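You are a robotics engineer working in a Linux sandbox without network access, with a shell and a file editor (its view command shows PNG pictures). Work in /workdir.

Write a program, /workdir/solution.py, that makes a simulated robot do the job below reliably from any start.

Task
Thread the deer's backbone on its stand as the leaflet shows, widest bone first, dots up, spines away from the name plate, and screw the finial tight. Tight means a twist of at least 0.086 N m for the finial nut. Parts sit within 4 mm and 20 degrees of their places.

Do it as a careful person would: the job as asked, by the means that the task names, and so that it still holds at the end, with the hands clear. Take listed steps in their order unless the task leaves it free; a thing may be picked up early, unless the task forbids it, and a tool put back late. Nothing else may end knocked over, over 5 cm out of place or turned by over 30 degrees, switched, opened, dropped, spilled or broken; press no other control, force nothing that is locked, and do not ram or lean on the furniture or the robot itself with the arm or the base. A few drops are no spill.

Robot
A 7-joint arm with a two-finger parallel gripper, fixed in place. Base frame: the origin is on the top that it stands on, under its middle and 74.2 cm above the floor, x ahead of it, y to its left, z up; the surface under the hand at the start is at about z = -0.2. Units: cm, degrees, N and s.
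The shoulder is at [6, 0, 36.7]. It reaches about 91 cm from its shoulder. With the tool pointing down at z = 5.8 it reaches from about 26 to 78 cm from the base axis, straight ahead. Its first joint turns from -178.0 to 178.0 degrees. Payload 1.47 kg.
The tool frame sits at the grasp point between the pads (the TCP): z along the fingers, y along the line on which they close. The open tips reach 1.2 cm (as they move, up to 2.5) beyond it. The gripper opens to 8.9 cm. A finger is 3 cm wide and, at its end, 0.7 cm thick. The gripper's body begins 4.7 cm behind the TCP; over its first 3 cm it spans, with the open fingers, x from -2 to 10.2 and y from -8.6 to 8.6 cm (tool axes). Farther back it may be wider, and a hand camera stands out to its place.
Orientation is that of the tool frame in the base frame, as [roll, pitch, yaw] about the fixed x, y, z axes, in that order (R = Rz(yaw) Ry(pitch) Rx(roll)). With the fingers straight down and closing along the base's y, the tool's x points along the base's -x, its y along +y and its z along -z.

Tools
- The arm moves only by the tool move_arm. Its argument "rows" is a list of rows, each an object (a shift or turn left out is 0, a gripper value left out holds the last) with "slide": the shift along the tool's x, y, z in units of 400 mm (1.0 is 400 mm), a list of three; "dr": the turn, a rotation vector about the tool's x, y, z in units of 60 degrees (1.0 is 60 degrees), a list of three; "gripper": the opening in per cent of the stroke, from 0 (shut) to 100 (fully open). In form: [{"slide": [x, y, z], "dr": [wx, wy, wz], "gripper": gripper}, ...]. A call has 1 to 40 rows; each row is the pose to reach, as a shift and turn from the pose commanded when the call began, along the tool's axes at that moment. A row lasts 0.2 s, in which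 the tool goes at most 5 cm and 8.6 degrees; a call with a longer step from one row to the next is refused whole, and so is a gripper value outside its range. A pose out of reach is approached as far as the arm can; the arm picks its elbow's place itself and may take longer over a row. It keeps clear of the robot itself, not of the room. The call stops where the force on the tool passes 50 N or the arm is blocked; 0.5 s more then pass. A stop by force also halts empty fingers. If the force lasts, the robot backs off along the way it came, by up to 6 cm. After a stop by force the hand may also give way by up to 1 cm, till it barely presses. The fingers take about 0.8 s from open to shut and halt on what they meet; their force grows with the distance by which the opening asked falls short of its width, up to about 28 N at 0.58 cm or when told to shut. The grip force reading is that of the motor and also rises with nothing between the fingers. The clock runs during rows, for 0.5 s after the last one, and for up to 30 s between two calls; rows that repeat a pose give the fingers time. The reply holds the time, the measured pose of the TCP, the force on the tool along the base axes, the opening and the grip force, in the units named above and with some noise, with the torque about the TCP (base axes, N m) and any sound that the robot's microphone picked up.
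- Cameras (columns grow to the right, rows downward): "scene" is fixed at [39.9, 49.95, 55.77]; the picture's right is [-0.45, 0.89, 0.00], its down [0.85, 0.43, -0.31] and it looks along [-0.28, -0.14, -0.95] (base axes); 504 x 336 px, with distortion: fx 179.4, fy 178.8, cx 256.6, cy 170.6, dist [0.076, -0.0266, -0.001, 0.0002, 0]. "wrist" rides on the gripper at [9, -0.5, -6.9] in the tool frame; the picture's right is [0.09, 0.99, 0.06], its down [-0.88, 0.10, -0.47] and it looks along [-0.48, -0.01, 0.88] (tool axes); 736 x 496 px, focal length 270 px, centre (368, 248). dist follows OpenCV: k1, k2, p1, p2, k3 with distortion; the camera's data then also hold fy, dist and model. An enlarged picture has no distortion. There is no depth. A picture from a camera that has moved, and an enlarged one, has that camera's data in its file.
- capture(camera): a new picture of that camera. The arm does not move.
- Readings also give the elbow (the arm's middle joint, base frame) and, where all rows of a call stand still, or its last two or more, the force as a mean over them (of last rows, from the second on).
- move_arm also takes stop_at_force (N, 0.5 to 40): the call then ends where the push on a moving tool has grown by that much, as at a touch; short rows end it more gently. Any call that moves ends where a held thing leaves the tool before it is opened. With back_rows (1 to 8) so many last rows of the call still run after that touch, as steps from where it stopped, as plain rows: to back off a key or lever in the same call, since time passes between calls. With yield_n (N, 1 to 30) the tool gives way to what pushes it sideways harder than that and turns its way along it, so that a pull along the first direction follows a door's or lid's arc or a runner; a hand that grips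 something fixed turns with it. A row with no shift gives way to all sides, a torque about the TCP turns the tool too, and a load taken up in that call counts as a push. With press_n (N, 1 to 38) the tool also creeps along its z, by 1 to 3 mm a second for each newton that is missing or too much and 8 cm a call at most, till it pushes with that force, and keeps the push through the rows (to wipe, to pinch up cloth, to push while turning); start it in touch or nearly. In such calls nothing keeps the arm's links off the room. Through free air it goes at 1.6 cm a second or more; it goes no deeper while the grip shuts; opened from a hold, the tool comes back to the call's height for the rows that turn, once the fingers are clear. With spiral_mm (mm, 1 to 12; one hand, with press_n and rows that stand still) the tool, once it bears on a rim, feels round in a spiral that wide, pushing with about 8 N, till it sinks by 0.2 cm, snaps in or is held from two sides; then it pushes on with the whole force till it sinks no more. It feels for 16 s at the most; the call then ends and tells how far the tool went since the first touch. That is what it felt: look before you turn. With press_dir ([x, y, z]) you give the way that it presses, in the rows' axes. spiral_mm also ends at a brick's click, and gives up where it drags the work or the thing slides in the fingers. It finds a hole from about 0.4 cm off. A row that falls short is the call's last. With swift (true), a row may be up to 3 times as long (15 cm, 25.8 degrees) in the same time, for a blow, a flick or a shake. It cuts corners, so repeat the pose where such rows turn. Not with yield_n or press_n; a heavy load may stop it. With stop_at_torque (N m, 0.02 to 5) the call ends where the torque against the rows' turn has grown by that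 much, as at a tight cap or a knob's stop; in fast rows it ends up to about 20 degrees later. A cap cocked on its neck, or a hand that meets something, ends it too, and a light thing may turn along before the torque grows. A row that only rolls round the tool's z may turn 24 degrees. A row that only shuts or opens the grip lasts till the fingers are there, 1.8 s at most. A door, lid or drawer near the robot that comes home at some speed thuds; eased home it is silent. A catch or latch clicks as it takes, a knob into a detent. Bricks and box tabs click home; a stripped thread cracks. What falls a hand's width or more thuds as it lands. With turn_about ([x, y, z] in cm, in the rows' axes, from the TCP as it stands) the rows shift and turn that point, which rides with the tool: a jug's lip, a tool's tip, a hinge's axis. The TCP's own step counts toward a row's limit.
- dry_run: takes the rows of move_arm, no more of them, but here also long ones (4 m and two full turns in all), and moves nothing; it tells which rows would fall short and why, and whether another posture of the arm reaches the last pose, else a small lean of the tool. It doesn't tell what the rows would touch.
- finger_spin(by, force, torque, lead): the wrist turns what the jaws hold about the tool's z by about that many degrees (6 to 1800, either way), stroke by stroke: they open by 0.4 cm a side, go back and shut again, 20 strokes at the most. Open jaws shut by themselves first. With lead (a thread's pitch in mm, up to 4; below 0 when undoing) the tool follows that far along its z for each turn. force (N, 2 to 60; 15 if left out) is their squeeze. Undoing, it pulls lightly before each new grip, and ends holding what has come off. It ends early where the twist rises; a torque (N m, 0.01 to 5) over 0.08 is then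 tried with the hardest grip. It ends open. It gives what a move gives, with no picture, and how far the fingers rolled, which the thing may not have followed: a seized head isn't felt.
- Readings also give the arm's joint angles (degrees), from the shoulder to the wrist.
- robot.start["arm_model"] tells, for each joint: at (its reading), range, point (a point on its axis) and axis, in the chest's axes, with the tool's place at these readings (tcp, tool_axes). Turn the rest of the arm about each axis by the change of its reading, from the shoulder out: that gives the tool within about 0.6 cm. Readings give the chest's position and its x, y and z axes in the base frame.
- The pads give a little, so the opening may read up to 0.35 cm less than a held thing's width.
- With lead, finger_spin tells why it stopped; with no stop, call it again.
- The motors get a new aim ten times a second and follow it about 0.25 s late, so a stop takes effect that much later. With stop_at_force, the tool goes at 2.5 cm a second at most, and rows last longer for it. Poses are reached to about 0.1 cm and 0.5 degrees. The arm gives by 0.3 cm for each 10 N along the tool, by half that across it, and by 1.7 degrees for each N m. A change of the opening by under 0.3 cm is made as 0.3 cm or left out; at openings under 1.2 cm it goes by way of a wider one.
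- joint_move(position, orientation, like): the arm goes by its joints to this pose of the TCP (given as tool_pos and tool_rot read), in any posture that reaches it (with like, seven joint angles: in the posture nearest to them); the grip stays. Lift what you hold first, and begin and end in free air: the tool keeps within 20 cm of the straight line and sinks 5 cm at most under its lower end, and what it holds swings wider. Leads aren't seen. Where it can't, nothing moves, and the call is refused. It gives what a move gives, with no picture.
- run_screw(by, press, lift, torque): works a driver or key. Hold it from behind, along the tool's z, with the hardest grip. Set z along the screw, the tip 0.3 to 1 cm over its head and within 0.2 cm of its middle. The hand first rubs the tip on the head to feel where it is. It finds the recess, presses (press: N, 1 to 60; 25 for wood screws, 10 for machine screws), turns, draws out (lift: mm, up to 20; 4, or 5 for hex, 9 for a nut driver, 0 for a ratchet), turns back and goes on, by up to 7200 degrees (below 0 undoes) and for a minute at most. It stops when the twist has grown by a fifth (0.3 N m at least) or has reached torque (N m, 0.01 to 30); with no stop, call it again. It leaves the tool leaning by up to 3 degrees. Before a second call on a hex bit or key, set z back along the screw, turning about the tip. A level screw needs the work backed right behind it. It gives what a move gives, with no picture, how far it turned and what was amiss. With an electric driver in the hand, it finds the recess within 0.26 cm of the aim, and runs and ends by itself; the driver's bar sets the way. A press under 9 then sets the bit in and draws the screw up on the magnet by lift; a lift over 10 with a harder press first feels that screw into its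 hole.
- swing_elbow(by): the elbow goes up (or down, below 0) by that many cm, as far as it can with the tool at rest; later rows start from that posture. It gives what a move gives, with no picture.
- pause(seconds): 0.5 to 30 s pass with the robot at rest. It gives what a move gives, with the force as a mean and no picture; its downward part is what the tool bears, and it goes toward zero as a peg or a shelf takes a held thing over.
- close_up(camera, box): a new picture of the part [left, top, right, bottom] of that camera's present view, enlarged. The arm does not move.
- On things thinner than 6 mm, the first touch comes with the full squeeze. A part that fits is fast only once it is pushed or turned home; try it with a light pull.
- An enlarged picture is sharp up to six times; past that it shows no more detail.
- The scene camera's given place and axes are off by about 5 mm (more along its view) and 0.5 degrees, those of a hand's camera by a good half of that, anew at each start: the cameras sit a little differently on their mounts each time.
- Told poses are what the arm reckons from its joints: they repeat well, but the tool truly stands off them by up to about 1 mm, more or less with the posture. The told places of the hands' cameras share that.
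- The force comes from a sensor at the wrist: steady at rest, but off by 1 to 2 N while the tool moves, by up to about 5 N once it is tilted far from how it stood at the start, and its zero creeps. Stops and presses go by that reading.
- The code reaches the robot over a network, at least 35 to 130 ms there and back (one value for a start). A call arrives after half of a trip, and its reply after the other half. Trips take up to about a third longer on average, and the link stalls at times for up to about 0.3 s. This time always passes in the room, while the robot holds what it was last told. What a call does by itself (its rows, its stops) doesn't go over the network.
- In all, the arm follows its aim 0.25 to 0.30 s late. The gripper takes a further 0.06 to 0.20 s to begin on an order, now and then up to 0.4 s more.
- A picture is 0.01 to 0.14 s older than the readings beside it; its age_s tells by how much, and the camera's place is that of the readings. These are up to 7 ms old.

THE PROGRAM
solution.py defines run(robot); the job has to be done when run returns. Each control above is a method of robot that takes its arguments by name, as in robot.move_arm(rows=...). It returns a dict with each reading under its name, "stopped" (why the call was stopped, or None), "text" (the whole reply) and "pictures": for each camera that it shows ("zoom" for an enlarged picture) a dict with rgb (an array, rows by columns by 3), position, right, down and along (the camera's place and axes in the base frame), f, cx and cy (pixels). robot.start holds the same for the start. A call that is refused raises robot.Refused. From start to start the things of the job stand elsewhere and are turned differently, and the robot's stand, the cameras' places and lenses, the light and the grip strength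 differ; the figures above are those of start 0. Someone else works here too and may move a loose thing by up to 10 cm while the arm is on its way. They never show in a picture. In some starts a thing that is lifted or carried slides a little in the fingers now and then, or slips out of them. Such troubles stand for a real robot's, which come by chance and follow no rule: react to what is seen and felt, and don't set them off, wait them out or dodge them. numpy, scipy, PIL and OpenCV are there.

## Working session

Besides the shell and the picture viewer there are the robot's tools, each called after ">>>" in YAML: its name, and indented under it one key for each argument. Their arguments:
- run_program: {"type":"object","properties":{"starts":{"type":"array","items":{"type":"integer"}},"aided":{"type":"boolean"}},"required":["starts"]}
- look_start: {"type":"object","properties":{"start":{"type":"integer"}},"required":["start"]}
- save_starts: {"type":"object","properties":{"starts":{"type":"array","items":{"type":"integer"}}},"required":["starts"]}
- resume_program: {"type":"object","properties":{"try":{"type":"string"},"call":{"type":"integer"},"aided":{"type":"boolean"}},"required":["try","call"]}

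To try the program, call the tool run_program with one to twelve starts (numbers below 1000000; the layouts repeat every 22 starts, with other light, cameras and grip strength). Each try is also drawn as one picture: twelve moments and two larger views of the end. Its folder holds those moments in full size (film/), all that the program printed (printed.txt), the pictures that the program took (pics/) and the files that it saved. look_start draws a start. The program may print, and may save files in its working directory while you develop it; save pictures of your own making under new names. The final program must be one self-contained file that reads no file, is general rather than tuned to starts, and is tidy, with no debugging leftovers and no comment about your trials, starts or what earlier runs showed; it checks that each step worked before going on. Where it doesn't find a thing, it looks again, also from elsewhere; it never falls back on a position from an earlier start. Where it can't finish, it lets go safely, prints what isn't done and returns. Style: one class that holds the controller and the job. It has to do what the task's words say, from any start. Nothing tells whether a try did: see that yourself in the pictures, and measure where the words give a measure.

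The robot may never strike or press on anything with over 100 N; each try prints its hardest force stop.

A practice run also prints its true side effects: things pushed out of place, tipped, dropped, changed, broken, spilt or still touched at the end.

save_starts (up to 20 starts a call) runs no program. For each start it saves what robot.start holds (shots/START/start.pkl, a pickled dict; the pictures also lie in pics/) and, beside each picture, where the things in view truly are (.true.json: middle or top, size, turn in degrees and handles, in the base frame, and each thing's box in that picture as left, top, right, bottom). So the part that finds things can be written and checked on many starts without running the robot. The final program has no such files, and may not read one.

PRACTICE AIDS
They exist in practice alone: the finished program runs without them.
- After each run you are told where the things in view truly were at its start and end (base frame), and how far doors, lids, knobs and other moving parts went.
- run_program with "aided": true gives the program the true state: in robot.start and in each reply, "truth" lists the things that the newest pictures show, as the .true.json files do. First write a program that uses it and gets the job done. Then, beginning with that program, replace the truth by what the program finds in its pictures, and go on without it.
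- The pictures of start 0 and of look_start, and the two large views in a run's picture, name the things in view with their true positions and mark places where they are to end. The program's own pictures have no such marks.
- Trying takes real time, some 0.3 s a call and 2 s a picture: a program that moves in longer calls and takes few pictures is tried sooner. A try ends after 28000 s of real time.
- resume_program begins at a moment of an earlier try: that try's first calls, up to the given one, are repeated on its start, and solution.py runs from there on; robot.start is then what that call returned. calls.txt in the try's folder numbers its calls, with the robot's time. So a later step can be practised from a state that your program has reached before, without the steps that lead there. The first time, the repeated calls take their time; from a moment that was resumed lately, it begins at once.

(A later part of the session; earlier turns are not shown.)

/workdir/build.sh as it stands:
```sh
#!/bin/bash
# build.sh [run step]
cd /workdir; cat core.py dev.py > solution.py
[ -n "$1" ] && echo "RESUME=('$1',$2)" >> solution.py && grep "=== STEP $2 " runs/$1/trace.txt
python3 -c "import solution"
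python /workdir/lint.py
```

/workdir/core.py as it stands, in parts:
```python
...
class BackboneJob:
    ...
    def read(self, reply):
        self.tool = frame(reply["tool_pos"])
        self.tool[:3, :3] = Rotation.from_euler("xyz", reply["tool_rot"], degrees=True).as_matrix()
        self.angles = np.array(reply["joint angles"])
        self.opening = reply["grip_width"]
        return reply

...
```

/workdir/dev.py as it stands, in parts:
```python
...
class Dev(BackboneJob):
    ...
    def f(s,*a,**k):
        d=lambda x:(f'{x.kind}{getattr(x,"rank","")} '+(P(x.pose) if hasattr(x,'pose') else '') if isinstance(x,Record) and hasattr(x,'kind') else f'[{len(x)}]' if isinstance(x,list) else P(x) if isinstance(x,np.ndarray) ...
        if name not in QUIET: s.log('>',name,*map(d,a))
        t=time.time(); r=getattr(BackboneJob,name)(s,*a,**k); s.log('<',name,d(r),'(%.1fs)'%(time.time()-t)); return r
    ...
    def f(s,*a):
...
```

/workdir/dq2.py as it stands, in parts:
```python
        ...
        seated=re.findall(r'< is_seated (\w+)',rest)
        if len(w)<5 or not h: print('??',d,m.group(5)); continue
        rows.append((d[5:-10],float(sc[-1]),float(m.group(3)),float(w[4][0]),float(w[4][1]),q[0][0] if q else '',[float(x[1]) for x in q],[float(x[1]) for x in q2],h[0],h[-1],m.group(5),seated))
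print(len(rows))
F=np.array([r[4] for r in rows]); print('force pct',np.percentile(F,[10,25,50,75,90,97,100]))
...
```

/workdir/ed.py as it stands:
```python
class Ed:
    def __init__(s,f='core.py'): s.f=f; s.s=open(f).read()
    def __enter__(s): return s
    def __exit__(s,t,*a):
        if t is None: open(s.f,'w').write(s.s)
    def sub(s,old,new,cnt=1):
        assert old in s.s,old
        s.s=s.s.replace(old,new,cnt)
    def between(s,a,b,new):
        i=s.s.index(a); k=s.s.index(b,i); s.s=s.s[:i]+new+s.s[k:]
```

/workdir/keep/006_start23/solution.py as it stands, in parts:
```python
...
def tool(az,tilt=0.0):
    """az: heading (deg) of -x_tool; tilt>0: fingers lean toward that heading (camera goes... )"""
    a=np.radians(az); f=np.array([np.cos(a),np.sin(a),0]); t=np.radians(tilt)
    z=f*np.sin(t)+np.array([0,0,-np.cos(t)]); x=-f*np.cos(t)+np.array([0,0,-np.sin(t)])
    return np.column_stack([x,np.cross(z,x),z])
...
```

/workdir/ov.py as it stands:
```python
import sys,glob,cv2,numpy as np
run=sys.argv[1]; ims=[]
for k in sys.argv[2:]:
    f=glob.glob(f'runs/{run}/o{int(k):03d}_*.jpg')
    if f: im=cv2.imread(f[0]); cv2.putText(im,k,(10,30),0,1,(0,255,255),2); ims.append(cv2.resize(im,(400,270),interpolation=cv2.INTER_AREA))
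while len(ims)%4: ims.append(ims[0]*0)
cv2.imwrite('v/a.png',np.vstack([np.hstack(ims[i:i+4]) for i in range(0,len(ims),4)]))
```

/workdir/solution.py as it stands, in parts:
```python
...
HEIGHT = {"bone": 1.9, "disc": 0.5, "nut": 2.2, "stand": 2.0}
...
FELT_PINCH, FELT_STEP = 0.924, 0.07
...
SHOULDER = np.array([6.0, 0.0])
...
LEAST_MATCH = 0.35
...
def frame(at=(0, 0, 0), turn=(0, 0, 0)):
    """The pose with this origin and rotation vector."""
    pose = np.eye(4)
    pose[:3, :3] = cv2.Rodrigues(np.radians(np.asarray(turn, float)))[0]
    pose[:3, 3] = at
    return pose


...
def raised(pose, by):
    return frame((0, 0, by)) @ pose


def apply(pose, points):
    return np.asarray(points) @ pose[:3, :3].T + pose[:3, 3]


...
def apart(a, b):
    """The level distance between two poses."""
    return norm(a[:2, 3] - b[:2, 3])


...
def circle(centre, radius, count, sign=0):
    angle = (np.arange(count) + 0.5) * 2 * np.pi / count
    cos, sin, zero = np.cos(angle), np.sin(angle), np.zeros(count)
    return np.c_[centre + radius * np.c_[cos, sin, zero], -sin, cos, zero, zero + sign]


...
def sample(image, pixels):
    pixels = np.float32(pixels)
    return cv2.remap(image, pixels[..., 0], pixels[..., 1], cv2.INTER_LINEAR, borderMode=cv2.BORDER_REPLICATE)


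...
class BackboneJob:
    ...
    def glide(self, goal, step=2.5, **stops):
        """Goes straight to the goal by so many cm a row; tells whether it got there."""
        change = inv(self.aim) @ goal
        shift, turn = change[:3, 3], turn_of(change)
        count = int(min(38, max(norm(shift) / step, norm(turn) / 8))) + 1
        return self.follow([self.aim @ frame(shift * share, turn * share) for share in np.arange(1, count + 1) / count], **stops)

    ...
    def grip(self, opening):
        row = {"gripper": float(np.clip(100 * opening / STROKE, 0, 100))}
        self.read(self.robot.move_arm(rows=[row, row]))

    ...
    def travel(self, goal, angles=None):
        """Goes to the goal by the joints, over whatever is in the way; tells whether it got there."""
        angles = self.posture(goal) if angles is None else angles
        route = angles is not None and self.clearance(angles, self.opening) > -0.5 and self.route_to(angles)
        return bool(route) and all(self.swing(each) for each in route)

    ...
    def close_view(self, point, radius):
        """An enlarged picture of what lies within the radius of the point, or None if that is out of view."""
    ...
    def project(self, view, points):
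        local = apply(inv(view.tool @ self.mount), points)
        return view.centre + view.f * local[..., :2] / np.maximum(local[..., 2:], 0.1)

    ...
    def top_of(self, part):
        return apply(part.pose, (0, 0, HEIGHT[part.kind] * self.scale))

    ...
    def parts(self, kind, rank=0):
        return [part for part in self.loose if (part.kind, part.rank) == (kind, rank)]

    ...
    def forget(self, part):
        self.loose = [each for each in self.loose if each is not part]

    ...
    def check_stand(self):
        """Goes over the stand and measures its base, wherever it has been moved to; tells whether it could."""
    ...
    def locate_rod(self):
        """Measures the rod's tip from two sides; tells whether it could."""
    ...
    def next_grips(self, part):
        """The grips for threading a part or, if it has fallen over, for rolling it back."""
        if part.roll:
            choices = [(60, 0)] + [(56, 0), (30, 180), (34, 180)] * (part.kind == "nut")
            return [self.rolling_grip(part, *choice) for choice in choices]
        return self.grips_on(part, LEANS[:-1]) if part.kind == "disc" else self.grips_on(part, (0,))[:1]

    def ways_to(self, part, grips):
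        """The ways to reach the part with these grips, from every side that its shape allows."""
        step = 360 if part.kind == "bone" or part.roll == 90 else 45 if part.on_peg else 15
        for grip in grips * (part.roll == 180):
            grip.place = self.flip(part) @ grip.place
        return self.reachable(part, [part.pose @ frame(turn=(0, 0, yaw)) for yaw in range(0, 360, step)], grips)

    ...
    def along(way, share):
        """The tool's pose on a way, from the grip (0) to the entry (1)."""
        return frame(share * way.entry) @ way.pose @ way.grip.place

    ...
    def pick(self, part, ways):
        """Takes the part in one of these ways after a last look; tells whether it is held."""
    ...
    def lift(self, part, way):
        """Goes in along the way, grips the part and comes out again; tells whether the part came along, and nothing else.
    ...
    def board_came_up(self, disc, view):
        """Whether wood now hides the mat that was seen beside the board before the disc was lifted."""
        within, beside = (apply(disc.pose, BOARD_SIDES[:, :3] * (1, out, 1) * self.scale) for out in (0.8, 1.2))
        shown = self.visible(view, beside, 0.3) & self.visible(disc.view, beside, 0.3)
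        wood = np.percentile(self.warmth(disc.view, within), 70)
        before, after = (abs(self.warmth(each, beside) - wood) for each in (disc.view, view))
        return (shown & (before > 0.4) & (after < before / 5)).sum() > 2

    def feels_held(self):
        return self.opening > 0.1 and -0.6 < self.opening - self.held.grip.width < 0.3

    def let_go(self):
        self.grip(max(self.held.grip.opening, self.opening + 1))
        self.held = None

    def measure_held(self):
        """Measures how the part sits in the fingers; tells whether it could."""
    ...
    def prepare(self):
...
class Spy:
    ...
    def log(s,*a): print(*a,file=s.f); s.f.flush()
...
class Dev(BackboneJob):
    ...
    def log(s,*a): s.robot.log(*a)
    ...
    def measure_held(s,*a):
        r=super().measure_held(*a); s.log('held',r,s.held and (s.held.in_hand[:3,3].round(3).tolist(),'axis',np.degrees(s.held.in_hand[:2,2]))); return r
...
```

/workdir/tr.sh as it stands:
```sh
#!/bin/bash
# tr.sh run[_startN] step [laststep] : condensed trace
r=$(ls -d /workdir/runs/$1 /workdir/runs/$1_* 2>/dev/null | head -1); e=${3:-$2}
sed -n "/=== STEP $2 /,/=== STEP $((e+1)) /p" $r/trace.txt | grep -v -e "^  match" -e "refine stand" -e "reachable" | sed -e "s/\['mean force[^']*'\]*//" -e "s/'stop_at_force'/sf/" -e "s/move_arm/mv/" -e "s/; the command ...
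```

>>> run_program:
  starts: [154,144,146,152]
  aided: true

```text
start 154: the program ran to its end; ended at 252 s after 207 calls; force stops 0; side effects: none; picture: runs/039_start154/film.png
truly, at the start (base frame, cm): red-dotted vertebra middle [44.9, 51.7, 0.7], turned 103.0 degrees; felt disc middle [41.6, 18.4, 1.7], turned -94.0 degrees; orange-dotted vertebra middle [17.4, 18.4, 0.7], turned -139.0 degrees; felt disc middle [41.3, 13.3, 1.7], turned -94.0 degrees; yellow-dotted vertebra middle [28.0, 25.6, 0.7], turned -70.0 degrees; felt disc middle [40.9, 8.3, 1.7], turned -94.0 degrees; green-dotted vertebra middle [28.7, 67.4, 0.7], turned 40.0 degrees; felt disc middle [40.6, 3.2, 1.7], turned -94.0 degrees; blue-dotted vertebra middle [45.5, 69.1, 0.7], turned -92.0 degrees; felt disc middle [40.3, -1.8, 1.7], turned -94.0 degrees; purple-dotted vertebra middle [23.1, 40.0, 0.7], turned 37.0 degrees; finial nut middle [34.3, 50.9, 0.8], turned -45.0 degrees; backbone stand middle [34.9, 35.7, 8.5], turned -103.0 degrees
truly, at the end (base frame, cm): red-dotted vertebra middle [44.9, 51.7, 0.7], turned 103.0 degrees; felt disc middle [41.6, 18.4, 1.7], turned -94.0 degrees; orange-dotted vertebra middle [17.4, 18.4, 0.7], turned -139.0 degrees; felt disc middle [41.1, 29.7, 0.0], turned 58.0 degrees; yellow-dotted vertebra middle [28.0, 25.6, 0.7], turned -70.0 degrees; felt disc middle [40.9, 8.3, 1.7], turned -94.0 degrees; green-dotted vertebra middle [28.7, 67.4, 0.7], turned 40.0 degrees; felt disc middle [40.4, 30.3, 1.6], turned -60.0 degrees; blue-dotted vertebra middle [45.5, 69.1, 0.7], turned -92.0 degrees; felt disc middle [40.3, -1.8, 1.7], turned -94.0 degrees; purple-dotted vertebra middle [23.1, 40.0, 0.7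], turned 37.0 degrees; finial nut middle [34.3, 50.9, 0.8], turned -45.0 degrees; backbone stand middle [34.9, 35.7, 8.5], turned -103.0 degrees; backbone leaflet middle [62.2, 31.4, 13.3], turned -102.0 degrees; disc board middle [40.9, 8.3, 1.0], turned -94.0 degrees
2 off flats 22.5 c -0.07 calls 12 w-0.08 [-0.59, 0.08, 2.56, 4.48, 0.56] True [-0.29, 0.05, 2.22, 2.35, 1.45]
3 off flats 0 c -0.07 calls 10 w-0.02 [-0.01, 0.06, 2.61, 0.38, -0.23] True [-0.02, 0.05, 2.61, 0.73, -0.11]
4 off flats 22.5 c 0.05 calls 10 w0.04 [-0.14, 0.16, 2.29, 1.85, -9.2] True [-0.16, 0.12, 2.19, 2.9, -5.71]
5 off flats 15 c -0.07 calls 10 w-0.08 [-0.05, 0.13, 2.22, -4.67, -10.55] False [-0.05, 0.13, 2.22, -4.67, -10.55]
6 off flats 15 c 0.0 calls 10 w-0.02 [-0.55, -0.04, 3.17, 6.32, 5.2] True [-0.05, 0.1, 2.13, -4.03, -1.83]
7 off flats 22.5 c -0.14 calls 10 w-0.17 [0.1, -0.02, 2.39, -1.59, 4.93] False [0.1, -0.02, 2.39, -1.59, 4.93]
real 233 s

start 144: the program ran to its end; ended at 451 s after 361 calls; force stops 0; side effects: none; picture: runs/039_start144/film.png
truly, at the start (base frame, cm): red-dotted vertebra middle [-0.6, -35.0, 0.6], turned 177.0 degrees; felt disc middle [34.7, -34.9, 1.5], turned -98.0 degrees; orange-dotted vertebra middle [17.5, -42.2, 0.6], turned 174.0 degrees; felt disc middle [34.0, -39.6, 1.5], turned -98.0 degrees; yellow-dotted vertebra middle [18.6, 8.5, 0.6], turned -77.0 degrees; felt disc middle [33.3, -44.4, 1.5], turned -98.0 degrees; green-dotted vertebra middle [28.1, 3.6, 0.6], turned -91.0 degrees; felt disc middle [32.6, -49.2, 1.5], turned -98.0 degrees; blue-dotted vertebra middle [-0.7, -64.4, 0.6], turned 142.0 degrees; felt disc middle [31.9, -53.9, 1.5], turned -98.0 degrees; purple-dotted vertebra middle [18.7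, -9.3, 0.6], turned -119.0 degrees; finial nut middle [-2.5, -49.9, 0.7], turned 80.0 degrees; backbone leaflet middle [49.0, -17.7, 12.1], turned -82.0 degrees; backbone stand middle [18.9, -24.2, 8.0], turned -93.0 degrees; disc board middle [33.3, -44.4, 0.9], turned -98.0 degrees
truly, at the end (base frame, cm): red-dotted vertebra middle [-0.6, -35.0, 0.6], turned 177.0 degrees; felt disc middle [34.7, -34.9, 1.5], turned -98.0 degrees; orange-dotted vertebra middle [11.0, -38.7, 0.6], turned 171.0 degrees; felt disc middle [9.6, -54.4, -0.1], turned 120.0 degrees; yellow-dotted vertebra middle [18.6, 8.5, 0.6], turned -77.0 degrees; felt disc middle [33.3, -44.4, 1.5], turned -98.0 degrees; green-dotted vertebra middle [28.1, 3.6, 0.6], turned -91.0 degrees; felt disc middle [32.6, -49.2, 1.5], turned -98.0 degrees; blue-dotted vertebra middle [-0.7, -64.4, 0.6], turned 142.0 degrees; felt disc middle [31.9, -53.9, 1.5], turned -98.0 degrees; purple-dotted vertebra middle [18.7, -9.3, 0.6], turned -119.0 degrees; disc board middle [33.3, -44.4, 0.9], turned -98.0 degrees; backbone stand middle [18.9, -24.2, 8.0], turned -93.0 degrees
2 off flats 0 c -0.07 calls 10 w-0.01 [-0.03, 0.03, 2.54, 0.1, -0.03] True [-0.14, 0.02, 2.49, 1.76, 1.81]
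3 off flats 7 c 0.0 calls 10 w0.12 [0.03, 0.03, 2.46, -0.17, 0.27] True [-0.05, 0.03, 2.06, 1.44, 1.08]
4 off flats 15 c 0.0 calls 10 w-0.01 [0.03, 0.03, 2.13, -1.37, 0.48] True [-0.06, 0.03, 2.02, -1.51, 0.44]
5 off flats 22.5 c 0.0 calls 10 w0.04 [0.03, 0.04, 2.06, -0.23, -0.46] True [-0.08, 0.03, 1.99, -0.22, -0.47]
6 off flats 22.5 c -0.07 calls 10 w-0.07 [0.11, 0.03, 2.03, -0.48, -0.46] True [0.0, 0.03, 1.94, -0.34, 0.1]
7 off flats 7 c -0.07 calls 10 w-0.01 [0.08, 0.15, 2.32, -6.96, -13.94] True [-0.07, 0.15, 2.29, -6.78, -14.5]
8 off flats 0 c 0.0 calls 10 w0.04 [-0.02, 0.03, 2.55, -0.42, -0.33] True [-0.13, 0.03, 2.48, -0.24, -0.17]
9 off flats 15 c -0.14 calls 10 w-0.12 [-0.29, 0.04, 2.21, 0.76, -1.46] True [-0.4, 0.02, 2.11, 1.35, -0.88]
10 off flats 15 c -0.07 calls 10 w-0.07 [-0.0, 0.03, 1.8, 1.67, -0.25] True [-0.21, 0.08, 1.45, 3.58, -1.87]
11 off flats 22.5 c -0.14 calls 10 w-0.12 [-0.01, 0.03, 1.96, -0.45, -0.0] True [-0.08, 0.03, 1.84, -0.65, 0.04]
12 off flats 22.5 c 0.05 calls 10 w0.08 [0.01, 0.03, 2.13, -0.27, -0.04] True [-0.11, 0.03, 2.05, -0.13, 0.12]
13 off flats 0 c -0.14 calls 10 w-0.03 [-0.83, -0.03, 3.28, 8.13, -1.76] True [-0.27, 0.14, 2.35, 7.95, -10.55]
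real 439 s

start 146: the program ran to its end; ended at 577 s after 426 calls; force stops 0; side effects: none; picture: runs/039_start146/film.png
truly, at the start (base frame, cm): red-dotted vertebra middle [73.4, 18.0, 0.5], turned 64.0 degrees; felt disc middle [36.9, -15.8, 1.4], turned -139.0 degrees; orange-dotted vertebra middle [16.9, -19.7, 0.5], turned -55.0 degrees; felt disc middle [33.3, -18.9, 1.4], turned -139.0 degrees; yellow-dotted vertebra middle [35.5, 14.5, 0.5], turned 89.0 degrees; felt disc middle [29.7, -22.1, 1.4], turned -139.0 degrees; green-dotted vertebra middle [60.6, 36.2, 0.5], turned 16.0 degrees; felt disc middle [26.0, -25.3, 1.4], turned -139.0 degrees; blue-dotted vertebra middle [49.1, 20.8, 0.5], turned -138.0 degrees; felt disc middle [22.4, -28.5, 1.4], turned -139.0 degrees; purple-dotted vertebra middle [61.1, 10.4, 0.5], turned 111.0 degrees; finial nut middle [37.3, -4.8, 0.6], turned 47.0 degrees; backbone stand middle [43.6, 3.1, 8.0], turned -143.0 degrees
truly, at the end (base frame, cm): red-dotted vertebra middle [73.4, 18.0, 0.5], turned 64.0 degrees; felt disc middle [43.2, -5.8, 0.3], turned 106.0 degrees; orange-dotted vertebra middle [16.9, -19.7, 0.5], turned -55.0 degrees; felt disc middle [44.7, -6.0, -0.1], turned -169.0 degrees; yellow-dotted vertebra middle [35.5, 14.5, 0.5], turned 89.0 degrees; felt disc middle [42.2, -10.1, -0.1], turned 75.0 degrees; green-dotted vertebra middle [60.6, 36.2, 0.5], turned 16.0 degrees; felt disc middle [40.8, 33.2, -0.1], turned 109.0 degrees; blue-dotted vertebra middle [49.1, 20.8, 0.5], turned -138.0 degrees; felt disc middle [42.0, -9.0, 0.3], turned -42.0 degrees; purple-dotted vertebra middle [61.1, 10.4, 0.5], turned 111.0 degrees; finial nut middle [37.3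, -4.8, 0.6], turned 47.0 degrees; backbone stand middle [43.6, 3.1, 8.0], turned -143.0 degrees
2 off flats 7 c -0.07 calls 34 w-0.29 [-0.98, 0.04, 3.45, 3.92, 3.66] False [-0.98, 0.04, 3.45, 3.92, 3.66]
3 off flats 15 c -0.07 calls 10 w-0.08 [-0.61, -0.01, 3.08, 5.26, 1.64] False [-0.61, -0.01, 3.08, 5.26, 1.64]
4 off flats 22.5 c 0.0 calls 12 w0.03 [-0.27, 0.06, 2.39, 1.41, -1.81] False [-0.27, 0.06, 2.39, 1.41, -1.81]
5 off flats 22.5 c -0.14 calls 18 w-0.21 [0.06, 0.0, 1.95, -1.78, 1.3] True [-0.01, -0.01, 2.04, -0.56, 1.98]
6 off flats 15 c 0.0 calls 18 w-0.08 [0.25, -0.05, 2.33, 0.81, 3.39] True [0.62, -0.1, 1.92, -2.67, 6.58]
7 off flats 0 c -0.14 calls 10 w-0.13 [-0.94, 0.05, 3.19, 13.54, -3.04] False [-0.94, 0.05, 3.19, 13.54, -3.04]
8 off flats 0 c 0.0 calls 10 w0.01 [0.06, 0.01, 2.49, -0.45, -0.54] True [0.08, 0.02, 2.48, -0.72, -1.48]
9 off flats 15 c -0.14 calls 10 w-0.21 [-0.01, 0.03, 2.01, -4.7, -0.94] True [-0.24, 0.04, 2.1, -2.69, -1.13]
10 off flats 0 c -0.07 calls 10 w-0.08 [-0.1, 0.01, 2.4, 1.93, 1.77] True [-0.25, 0.03, 2.47, 3.42, -0.19]
11 off flats 22.5 c -0.07 calls 10 w-0.05 [-0.48, 0.03, 2.52, 2.88, 0.79] True [-0.48, 0.05, 2.41, 2.42, 0.61]
12 off flats 22.5 c 0.05 calls 10 w0.09 [-0.17, 0.02, 2.36, 0.75, -0.31] True [-0.24, 0.01, 2.31, 0.8, 1.15]
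13 off flats 7 c 0.0 calls 10 w0.09 [-0.01, 0.01, 2.53, 0.01, 0.45] True [-0.08, 0.02, 2.53, 0.22, 0.32]
real 549 s

start 152: the program ran to its end; ended at 444 s after 354 calls; force stops 0; side effects: none; picture: runs/039_start152/film.png
truly, at the start (base frame, cm): red-dotted vertebra middle [70.6, 34.9, 0.5], turned 45.0 degrees; felt disc middle [35.4, -7.0, 1.5], turned -141.0 degrees; orange-dotted vertebra middle [31.8, 0.3, 0.5], turned -86.0 degrees; felt disc middle [31.4, -10.3, 1.5], turned -141.0 degrees; yellow-dotted vertebra middle [55.9, 29.3, 0.5], turned -138.0 degrees; felt disc middle [27.4, -13.6, 1.5], turned -141.0 degrees; green-dotted vertebra middle [26.6, 12.6, 0.5], turned 23.0 degrees; felt disc middle [23.4, -16.8, 1.5], turned -141.0 degrees; blue-dotted vertebra middle [39.4, 33.9, 0.5], turned -138.0 degrees; felt disc middle [19.4, -20.1, 1.5], turned -141.0 degrees; purple-dotted vertebra middle [44.8, -0.3, 0.5], turned -75.0 degrees; finial nut middle [26.1, -22.6, 0.7], turned 165.0 degrees; backbone leaflet middle [66.8, -3.8, 13.6], turned -146.0 degrees; disc board middle [27.4, -13.6, 0.9], turned -141.0 degrees; backbone stand middle [40.5, 11.3, 8.5], turned -83.0 degrees
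truly, at the end (base frame, cm): red-dotted vertebra middle [70.6, 34.9, 0.5], turned 45.0 degrees; felt disc middle [48.1, 8.1, -0.2], turned 130.0 degrees; orange-dotted vertebra middle [31.8, 0.3, 0.5], turned -86.0 degrees; felt disc middle [57.4, 15.8, -0.2], turned 51.0 degrees; yellow-dotted vertebra middle [55.9, 29.3, 0.5], turned -138.0 degrees; felt disc middle [27.4, -13.6, 1.5], turned -141.0 degrees; green-dotted vertebra middle [26.6, 12.6, 0.5], turned 23.0 degrees; felt disc middle [23.4, -16.8, 1.5], turned -141.0 degrees; blue-dotted vertebra middle [39.4, 33.9, 0.5], turned -138.0 degrees; felt disc middle [19.4, -20.1, 1.5], turned -141.0 degrees; purple-dotted vertebra middle [44.8, -0.3, 0.5], turned -75.0 degrees; finial nut middle [26.1, -22.6, 0.7], turned 165.0 degrees; backbone stand middle [40.5, 11.3, 8.5], turned -83.0 degrees; backbone leaflet middle [66.8, -3.8, 13.6], turned -146.0 degrees; disc board middle [27.4, -13.6, 0.9], turned -141.0 degrees
2 off flats 15 c -0.07 calls 10 w-0.07 [0.06, -0.02, 2.45, -1.0, 4.62] True [0.37, -0.1, 2.11, -5.59, 7.27]
3 off flats 0 c -0.14 calls 10 w-0.15 [-0.39, 0.0, 2.34, -4.18, 5.09] True [-0.5, 0.02, 2.37, -2.81, 4.66]
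4 off flats 22.5 c 0.05 calls 10 w0.05 [-0.05, -0.0, 2.09, -0.13, -0.14] True [-0.09, -0.01, 2.05, 0.03, 0.58]
5 off flats 15 c -0.14 calls 10 w-0.11 [-0.13, -0.02, 2.04, 0.71, 1.72] True [-0.15, -0.03, 1.98, 0.94, 3.85]
6 off flats 7 c -0.07 calls 10 w-0.07 [-0.41, -0.01, 2.3, 4.85, 2.79] True [-0.4, -0.0, 2.2, 3.93, 2.57]
7 off flats 22.5 c -0.14 calls 10 w-0.19 [0.41, -0.06, 2.11, -6.0, -1.5] False [0.41, -0.06, 2.11, -6.0, -1.5]
8 off flats 15 c 0.0 calls 10 w0.21 [-0.07, 0.01, 2.43, -0.17, -0.06] True [-0.11, 0.01, 2.4, -0.39, 0.2]
9 off flats 7 c 0.0 calls 10 w0.13 [-0.11, 0.01, 2.49, 0.06, -0.05] True [-0.12, 0.01, 2.44, -0.3, 0.15]
10 off flats 22.5 c 0.0 calls 10 w0.01 [-0.17, 0.01, 2.65, -0.84, 0.25] True [-0.06, -0.0, 1.95, -0.41, 0.57]
11 off flats 0 c 0.0 calls 18 w0.01 [-0.08, -0.0, 2.41, -0.55, -0.11] True [-0.11, 0.0, 2.39, -0.54, -0.21]
12 off flats 22.5 c -0.07 calls 18 w-0.19 [-0.03, -0.0, 1.8, -5.49, -2.58] True [-0.25, 0.04, 1.91, -2.59, -3.67]
13 off flats 0 c -0.07 calls 10 w0.01 [-0.07, -0.01, 2.46, 0.4, 0.35] True [-0.1, -0.01, 2.44, 0.48, 0.37]
real 438 s
```

```bash
cd /workdir && cat >> dq2.py <<'E'
print('--- by opening')
R=[r for r in rows if not r[0].startswith('039') and r[2]>0.5]
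w=np.array([r[3]-3*r[1]*.924 for r in R]); q=np.array([max(r[6][:2]) for r in R]); q2=np.array([r[7][-1] if r[7] else np.nan for r in R])
dz=np.array([float(r[9][1].split(',')[2])-float(r[8][1].split(',')[2]) for r in R]); f=np.array([r[4] for r in R])
for a in np.arange(-.12,.14,.02):
    m=(w>=a)&(w<a+.02)
    if m.any(): print('%.2f n%d q %.2f min %.2f q2 %.2f min %.2f dz %.2f F %.1f'%(a,m.sum(),q[m].mean(),q[m].min(),np.nanmean(q2[m]),np.nanmin(q2[m]),abs(dz[m]).max(),f[m].mean()))
import collections
by=collections.defaultdict(list)
for r,x in zip(R,w): by[r[0]].append('%.2f/%.1f'%(x,r[4]))
for k in list(by)[-14:]: print(k,*by[k])
E
python dq2.py | sed -n '/--- by/,$p'; python ov.py 039_start146 $(grep -A0 "refine disc" runs/039_start146/trace.txt | sed -n 1,1p >/dev/null; ./tr.sh 039_start146 3 | grep "refine disc" | sed 's/.*pic\[\([0-9]*\).*/\1/' | uniq | head -8)
```

```text
--- by opening
-0.12 n1 q 0.69 min 0.69 q2 0.89 min 0.89 dz 0.73 F 1.0
-0.08 n1 q 0.59 min 0.59 q2 0.88 min 0.88 dz 0.03 F 1.0
-0.06 n1 q 0.76 min 0.76 q2 0.59 min 0.59 dz 1.19 F 1.9
-0.04 n39 q 0.93 min 0.68 q2 0.89 min 0.62 dz 0.50 F 1.2
-0.02 n84 q 0.95 min 0.79 q2 0.92 min 0.67 dz 0.23 F 2.2
0.00 n81 q 0.95 min 0.84 q2 0.93 min 0.48 dz 0.09 F 1.7
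0.02 n12 q 0.94 min 0.89 q2 0.91 min 0.84 dz 0.07 F 2.2
0.04 n3 q 0.93 min 0.90 q2 0.94 min 0.92 dz 0.04 F 2.8
036_start142 0.01/1.2 0.01/0.2 0.01/0.4 0.01/0.5 0.01/0.7
036_start143 0.00/0.5 0.00/0.8 0.00/0.8 0.00/1.3 0.03/1.5
038_start144 -0.01/1.4 -0.01/1.5
038_start145 -0.03/0.5 -0.03/0.4 -0.03/0.0 -0.03/0.8 -0.03/0.4
038_start146 0.01/1.9 0.01/1.9 0.01/2.1 0.01/1.8 0.01/2.0
038_start147 0.01/1.0 0.01/1.2 0.01/0.5 0.01/1.0 0.01/1.6
038_start148 -0.01/2.6 -0.01/2.3 -0.01/1.7 -0.01/1.7 0.03/3.1
038_start149 -0.01/2.3 -0.01/2.3 -0.01/2.2 -0.01/1.6 -0.01/2.1
038_start150 -0.03/0.5 0.02/0.8 0.02/0.5 -0.03/0.5 -0.03/0.9
038_start151 0.02/1.1 -0.03/0.2 -0.03/0.8 -0.03/0.2 -0.03/0.5
038_start152 0.01/1.5 0.01/1.5 0.01/1.7 0.01/1.7 0.01/1.7
038_start153 0.04/2.9 -0.02/2.3 -0.02/2.8 -0.02/2.7 -0.02/2.5
038_start154 -0.03/1.3 0.00/2.2 0.00/1.2 0.00/1.9 0.00/2.8
038_start155 0.01/2.3 0.01/1.4 -0.02/2.1 -0.02/1.2 0.01/1.7
```

View /workdir/v/a.png

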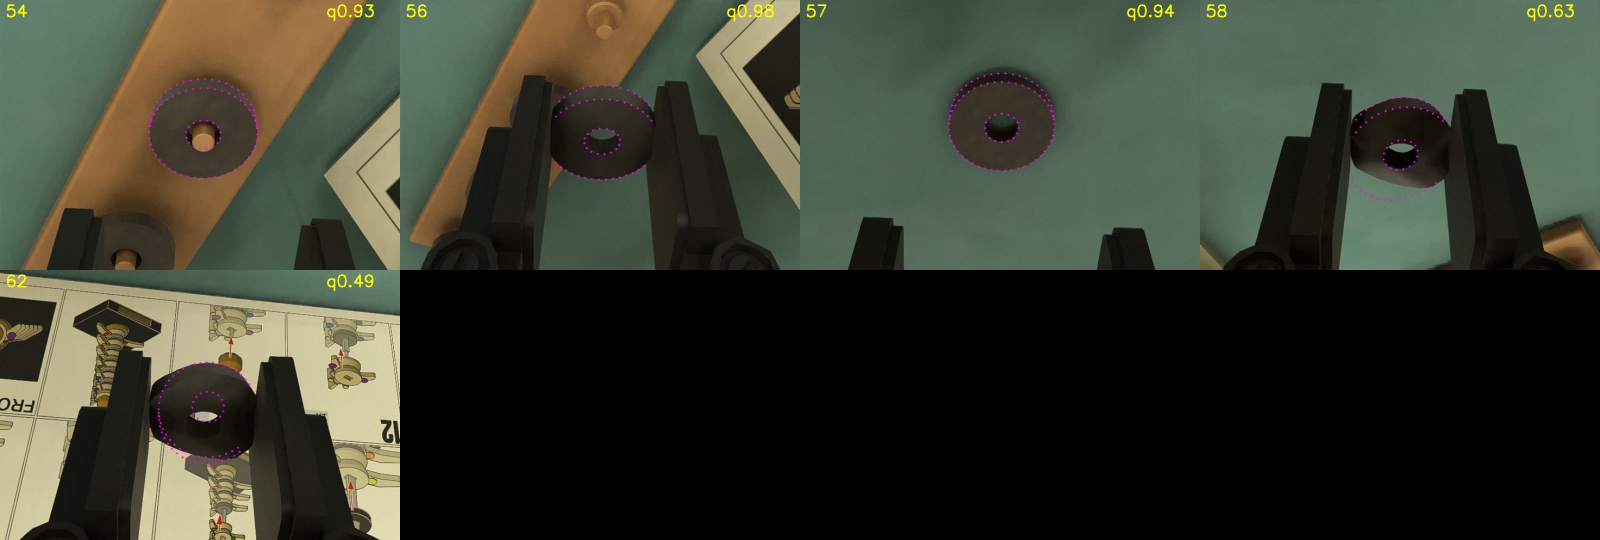

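```bash
cd /workdir && cat > dq3.py <<'E'
exec(open('dq2.py').read().split("print(len(rows))")[0].replace("print('??',d,m.group(5)); ",""))
R=[r for r in rows if r[0].startswith('039') and r[2]<0.5 and len(r[6])<=2]
for r in sorted(R,key=lambda r:max(r[6])): print(r[0][-3:],'w%.2f'%(r[3]-3*r[1]*.924),r[6],r[7][:2],r[8][1],re.sub(' +','',r[8][2]))
G=[r for r in rows if r[11]==['True'] and r[7]]
print(len(G),'last',sorted(r[7][-1] for r in G)[:25]); print('first',sorted(max(r[7][:2]) if r[7][0]<.75 else r[7][0] for r in G)[:25]); print('lift',sorted(max(r[6][-2:]) for r in G)[:20])
E
python dq3.py
```

```text
152 w-0.15 [0.41, 0.6] [0.63, 0.61] -0.391, 0.002, 2.338 -4.18,5.09
152 w-0.19 [0.6, 0.6] [0.51, 0.52] 0.406, -0.063, 2.114 -6.,-1.5
146 w-0.08 [0.63, 0.63] [0.54, 0.49] -0.614, -0.007, 3.08 5.26,1.64
154 w-0.08 [0.36, 0.63] [0.52, 0.42] -0.046, 0.13, 2.218 -4.67,-10.55
154 w-0.17 [0.62, 0.63] [0.59, 0.48] 0.102, -0.015, 2.386 -1.59,4.93
146 w-0.08 [0.43, 0.64] [0.71, 0.65] -0.099, 0.006, 2.402 1.93,1.77
152 w-0.07 [0.64, 0.56] [0.61, 0.44] 0.056, -0.023, 2.453 -1.,4.62
146 w-0.21 [0.53, 0.66] [0.7, 0.59] -0.009, 0.027, 2.009 -4.7,-0.94
152 w-0.07 [0.5, 0.66] [0.67, 0.64] -0.405, -0.013, 2.296 4.85,2.79
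154 w-0.02 [0.66, 0.62] [0.57, 0.69] -0.549, -0.042, 3.17 6.32,5.2
154 w0.04 [0.53, 0.67] [0.66, 0.42] -0.144, 0.156, 2.288 1.85,-9.2
144 w-0.12 [0.49, 0.69] [0.42, 0.69] -0.286, 0.038, 2.212 0.76,-1.46
154 w-0.08 [0.45, 0.69] [0.66, 0.49] -0.59, 0.084, 2.563 4.48,0.56
146 w-0.13 [0.43, 0.7] [0.51, 0.59] -0.942, 0.053, 3.19 13.54,-3.04
146 w0.09 [0.55, 0.7] [0.63, 0.62] -0.165, 0.016, 2.356 0.75,-0.31
146 w0.03 [0.41, 0.71] [0.54, 0.59] -0.268, 0.056, 2.388 1.41,-1.81
146 w-0.05 [0.48, 0.72] [0.58, 0.69] -0.481, 0.031, 2.521 2.88,0.79
144 w-0.03 [0.73, 0.68] [0.58, 0.72] -0.835, -0.035, 3.284 8.13,-1.76
152 w0.01 [0.76] [0.64, 0.95] -0.166, 0.006, 2.654 -0.84,0.25
144 w-0.01 [0.49, 0.86] [0.8] 0.084, 0.152, 2.323 -6.96,-13.94
144 w-0.01 [0.55, 0.89] [0.82] 0.027, 0.032, 2.13 -1.37,0.48
152 w-0.11 [0.51, 0.9] [0.88] -0.132, -0.016, 2.045 0.71,1.72
144 w0.04 [0.62, 0.91] [0.89] 0.03, 0.035, 2.062 -0.23,-0.46
144 w-0.07 [0.59, 0.92] [0.87] 0.111, 0.033, 2.027 -0.48,-0.46
144 w-0.07 [0.59, 0.92] [0.6, 0.73] -0.003, 0.031, 1.805 1.67,-0.25
144 w0.08 [0.46, 0.92] [0.85] 0.006, 0.034, 2.131 -0.27,-0.04
144 w-0.01 [0.93] [0.92] -0.027, 0.028, 2.538 0.1,-0.03
144 w-0.12 [0.69, 0.93] [0.93] -0.009, 0.035, 1.958 -0.45,-0.
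144 w0.04 [0.94] [0.94] -0.022, 0.029, 2.547 -0.42,-0.33
144 w0.12 [0.95] [0.56, 0.87] 0.029, 0.031, 2.46 -0.17,0.27
146 w0.09 [0.95] [0.92] -0.007, 0.01, 2.53 0.01,0.45
152 w0.05 [0.57, 0.95] [0.94] -0.053, -0.004, 2.088 -0.13,-0.14
152 w0.01 [0.95] [0.98] -0.071, -0.009, 2.463 0.4,0.35
152 w0.21 [0.96] [0.97] -0.072, 0.009, 2.432 -0.17,-0.06
146 w0.01 [0.97] [0.95] 0.058, 0.01, 2.489 -0.45,-0.54
152 w0.13 [0.97] [0.97] -0.113, 0.006, 2.488 0.06,-0.05
154 w-0.02 [1.0] [0.97] -0.014, 0.056, 2.61 0.38,-0.23
212 last [0.59, 0.62, 0.72, 0.75, 0.77, 0.78, 0.78, 0.82, 0.82, 0.82, 0.84, 0.84, 0.84, 0.84, 0.84, 0.84, 0.85, 0.85, 0.85, 0.86, 0.86, 0.87, 0.87, 0.87, 0.87]
first [0.62, 0.65, 0.69, 0.69, 0.7, 0.78, 0.79, 0.82, 0.82, 0.83, 0.84, 0.84, 0.85, 0.85, 0.85, 0.85, 0.85, 0.85, 0.85, 0.86, 0.86, 0.87, 0.87, 0.87, 0.87]
lift [0.76, 0.76, 0.79, 0.82, 0.83, 0.84, 0.87, 0.87, 0.88, 0.89, 0.89, 0.89, 0.89, 0.89, 0.89, 0.89, 0.9, 0.9, 0.9, 0.9]
```

```bash
cd /workdir && python - <<'E'
from ed import Ed
with Ed() as e:
    e.between("    def lift(self, part, way):","    def board_came_up(self, disc, view):",'''    def lift(self, part, way):
        """Goes in along the way, grips the part and comes out again; tells whether the part came along, and nothing else."""
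        goal, felt = self.along(way, 0), part.kind == "disc"
        self.glide(self.along(way, 0.5))
        self.glide(goal, 0.4, stop_at_force=5)
        if self.tool[2, 3] < goal[2, 3] + 0.2:
            self.grip(felt * (FELT_PINCH * way.grip.width + sum(self.easings)))
            self.held, part.grip, part.in_hand = part, way.grip, inv(self.tool) @ way.pose
            if self.feels_held():
                self.glide(self.along(way, 0.28), 0.25)
                self.glide(self.along(way, 1), 1.2)
                if self.pinches_well(part) if felt else self.feels_held():
                    self.forget(part)
                    return True
                if self.feels_held():
                    self.glide(goal, 0.4, stop_at_force=3)
            self.let_go()
        self.glide(self.along(way, 1))
        return False

    def pinches_well(self, disc):
        """Whether the disc came up flat and free; if not, the next pinch is corrected.

        Felt buckles, and clamps its peg, unless it is only just pinched."""
        view = self.close_view(self.top_of(disc), 5)
        clamped = disc.on_peg and self.board_came_up(disc, view)
        lightest = self.easings[-1:] == [-FELT_STEP]
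        well = not clamped and self.measure_held(0.6 if lightest else 0.75)
        face = apply(disc.pose, circle((0, 0, HEIGHT["disc"]), 1, 24)[None, :, :3] * self.scale)
        before, after = (np.median(sample(each.image, self.project(each, face)), axis=1) + 5 for each in (disc.view, view))
        stayed = not clamped and abs(np.log(after / before)).max() < 0.25
        self.easings.append(-FELT_STEP if stayed else FELT_STEP)
        if well or len(self.easings) > 5:
            self.easings = []
        self.dbg = abs(np.log(after / before)).max(), clamped
        return well

''')
    e.sub('''    def measure_held(self):
        """Measures how the part sits in the fingers; tells whether it could."""''','''    def measure_held(self, least=0.6):
        """Measures how the part sits in the fingers; tells whether at least this share of its outline is met."""''')
    e.sub("if quality < 0.6 or score < LEAST_MATCH or part.kind","if quality < least or score < LEAST_MATCH or part.kind")
    e.sub("FELT_PINCH, FELT_STEP = 0.924, 0.07","FELT_PINCH, FELT_STEP = 0.917, 0.05")
    e.sub("        self.pegs = []\n        self.held = None","        self.pegs = []\n        self.easings = []\n        self.held = None")
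E
./build.sh; cat > exp_peg.py <<'E'

def drill(s,rng):
    global FELT_PINCH
    s.prepare(); s.k+=1
    discs=sorted(s.parts('disc'),key=lambda p:-norm(p.pose[:2,3]-SHOULDER))
    for i,c in product((0,1,3),(0.07,0.035,0.0,-0.035)):
        s.log(f'=== STEP {s.k} after call {s.robot.n}'); s.k+=1
        part=min(s.parts('disc'),key=lambda p:apart(p.pose,discs[i].pose))
        FELT_PINCH=0.924+c/(3*s.scale); s.easings=[]
        ways=s.ways_to(part,s.next_grips(part)); ok=s.pick(part,ways)
        if not ok: print(s.k-1,i,c,'no pick',np.round(s.dbg,2),s.easings); continue
        def st(): return ' '.join('%.2f'%x for x in s.held.in_hand[:3,3])+' %.0f %.0f'%tuple(np.degrees(s.held.in_hand[:2,2]))
        a=st(); w=s.opening; back=s.aim,s.angles; part=s.held; first=part.in_hand
        s.check_stand(); s.locate_rod(); ok=s.measure_held(.75)
        print(s.k-1,i,'c',c,'w%.2f'%(w-.924*3*s.scale),'d%.2f'%s.dbg[0],a,ok,st())
        s.travel(*back); s.measure_held(); s.glide(frame((s.tool@first-s.tool@part.in_hand)[:3,3])@back[0]); s.glide(raised(s.aim,-4.8),0.3,stop_at_force=3); s.let_go(); s.glide(raised(s.aim,5)); s.loose.append(part)
DRILL=1
E
cat exp_peg.py >> solution.py
```

```text
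unused attr dbg
never read dbg
```

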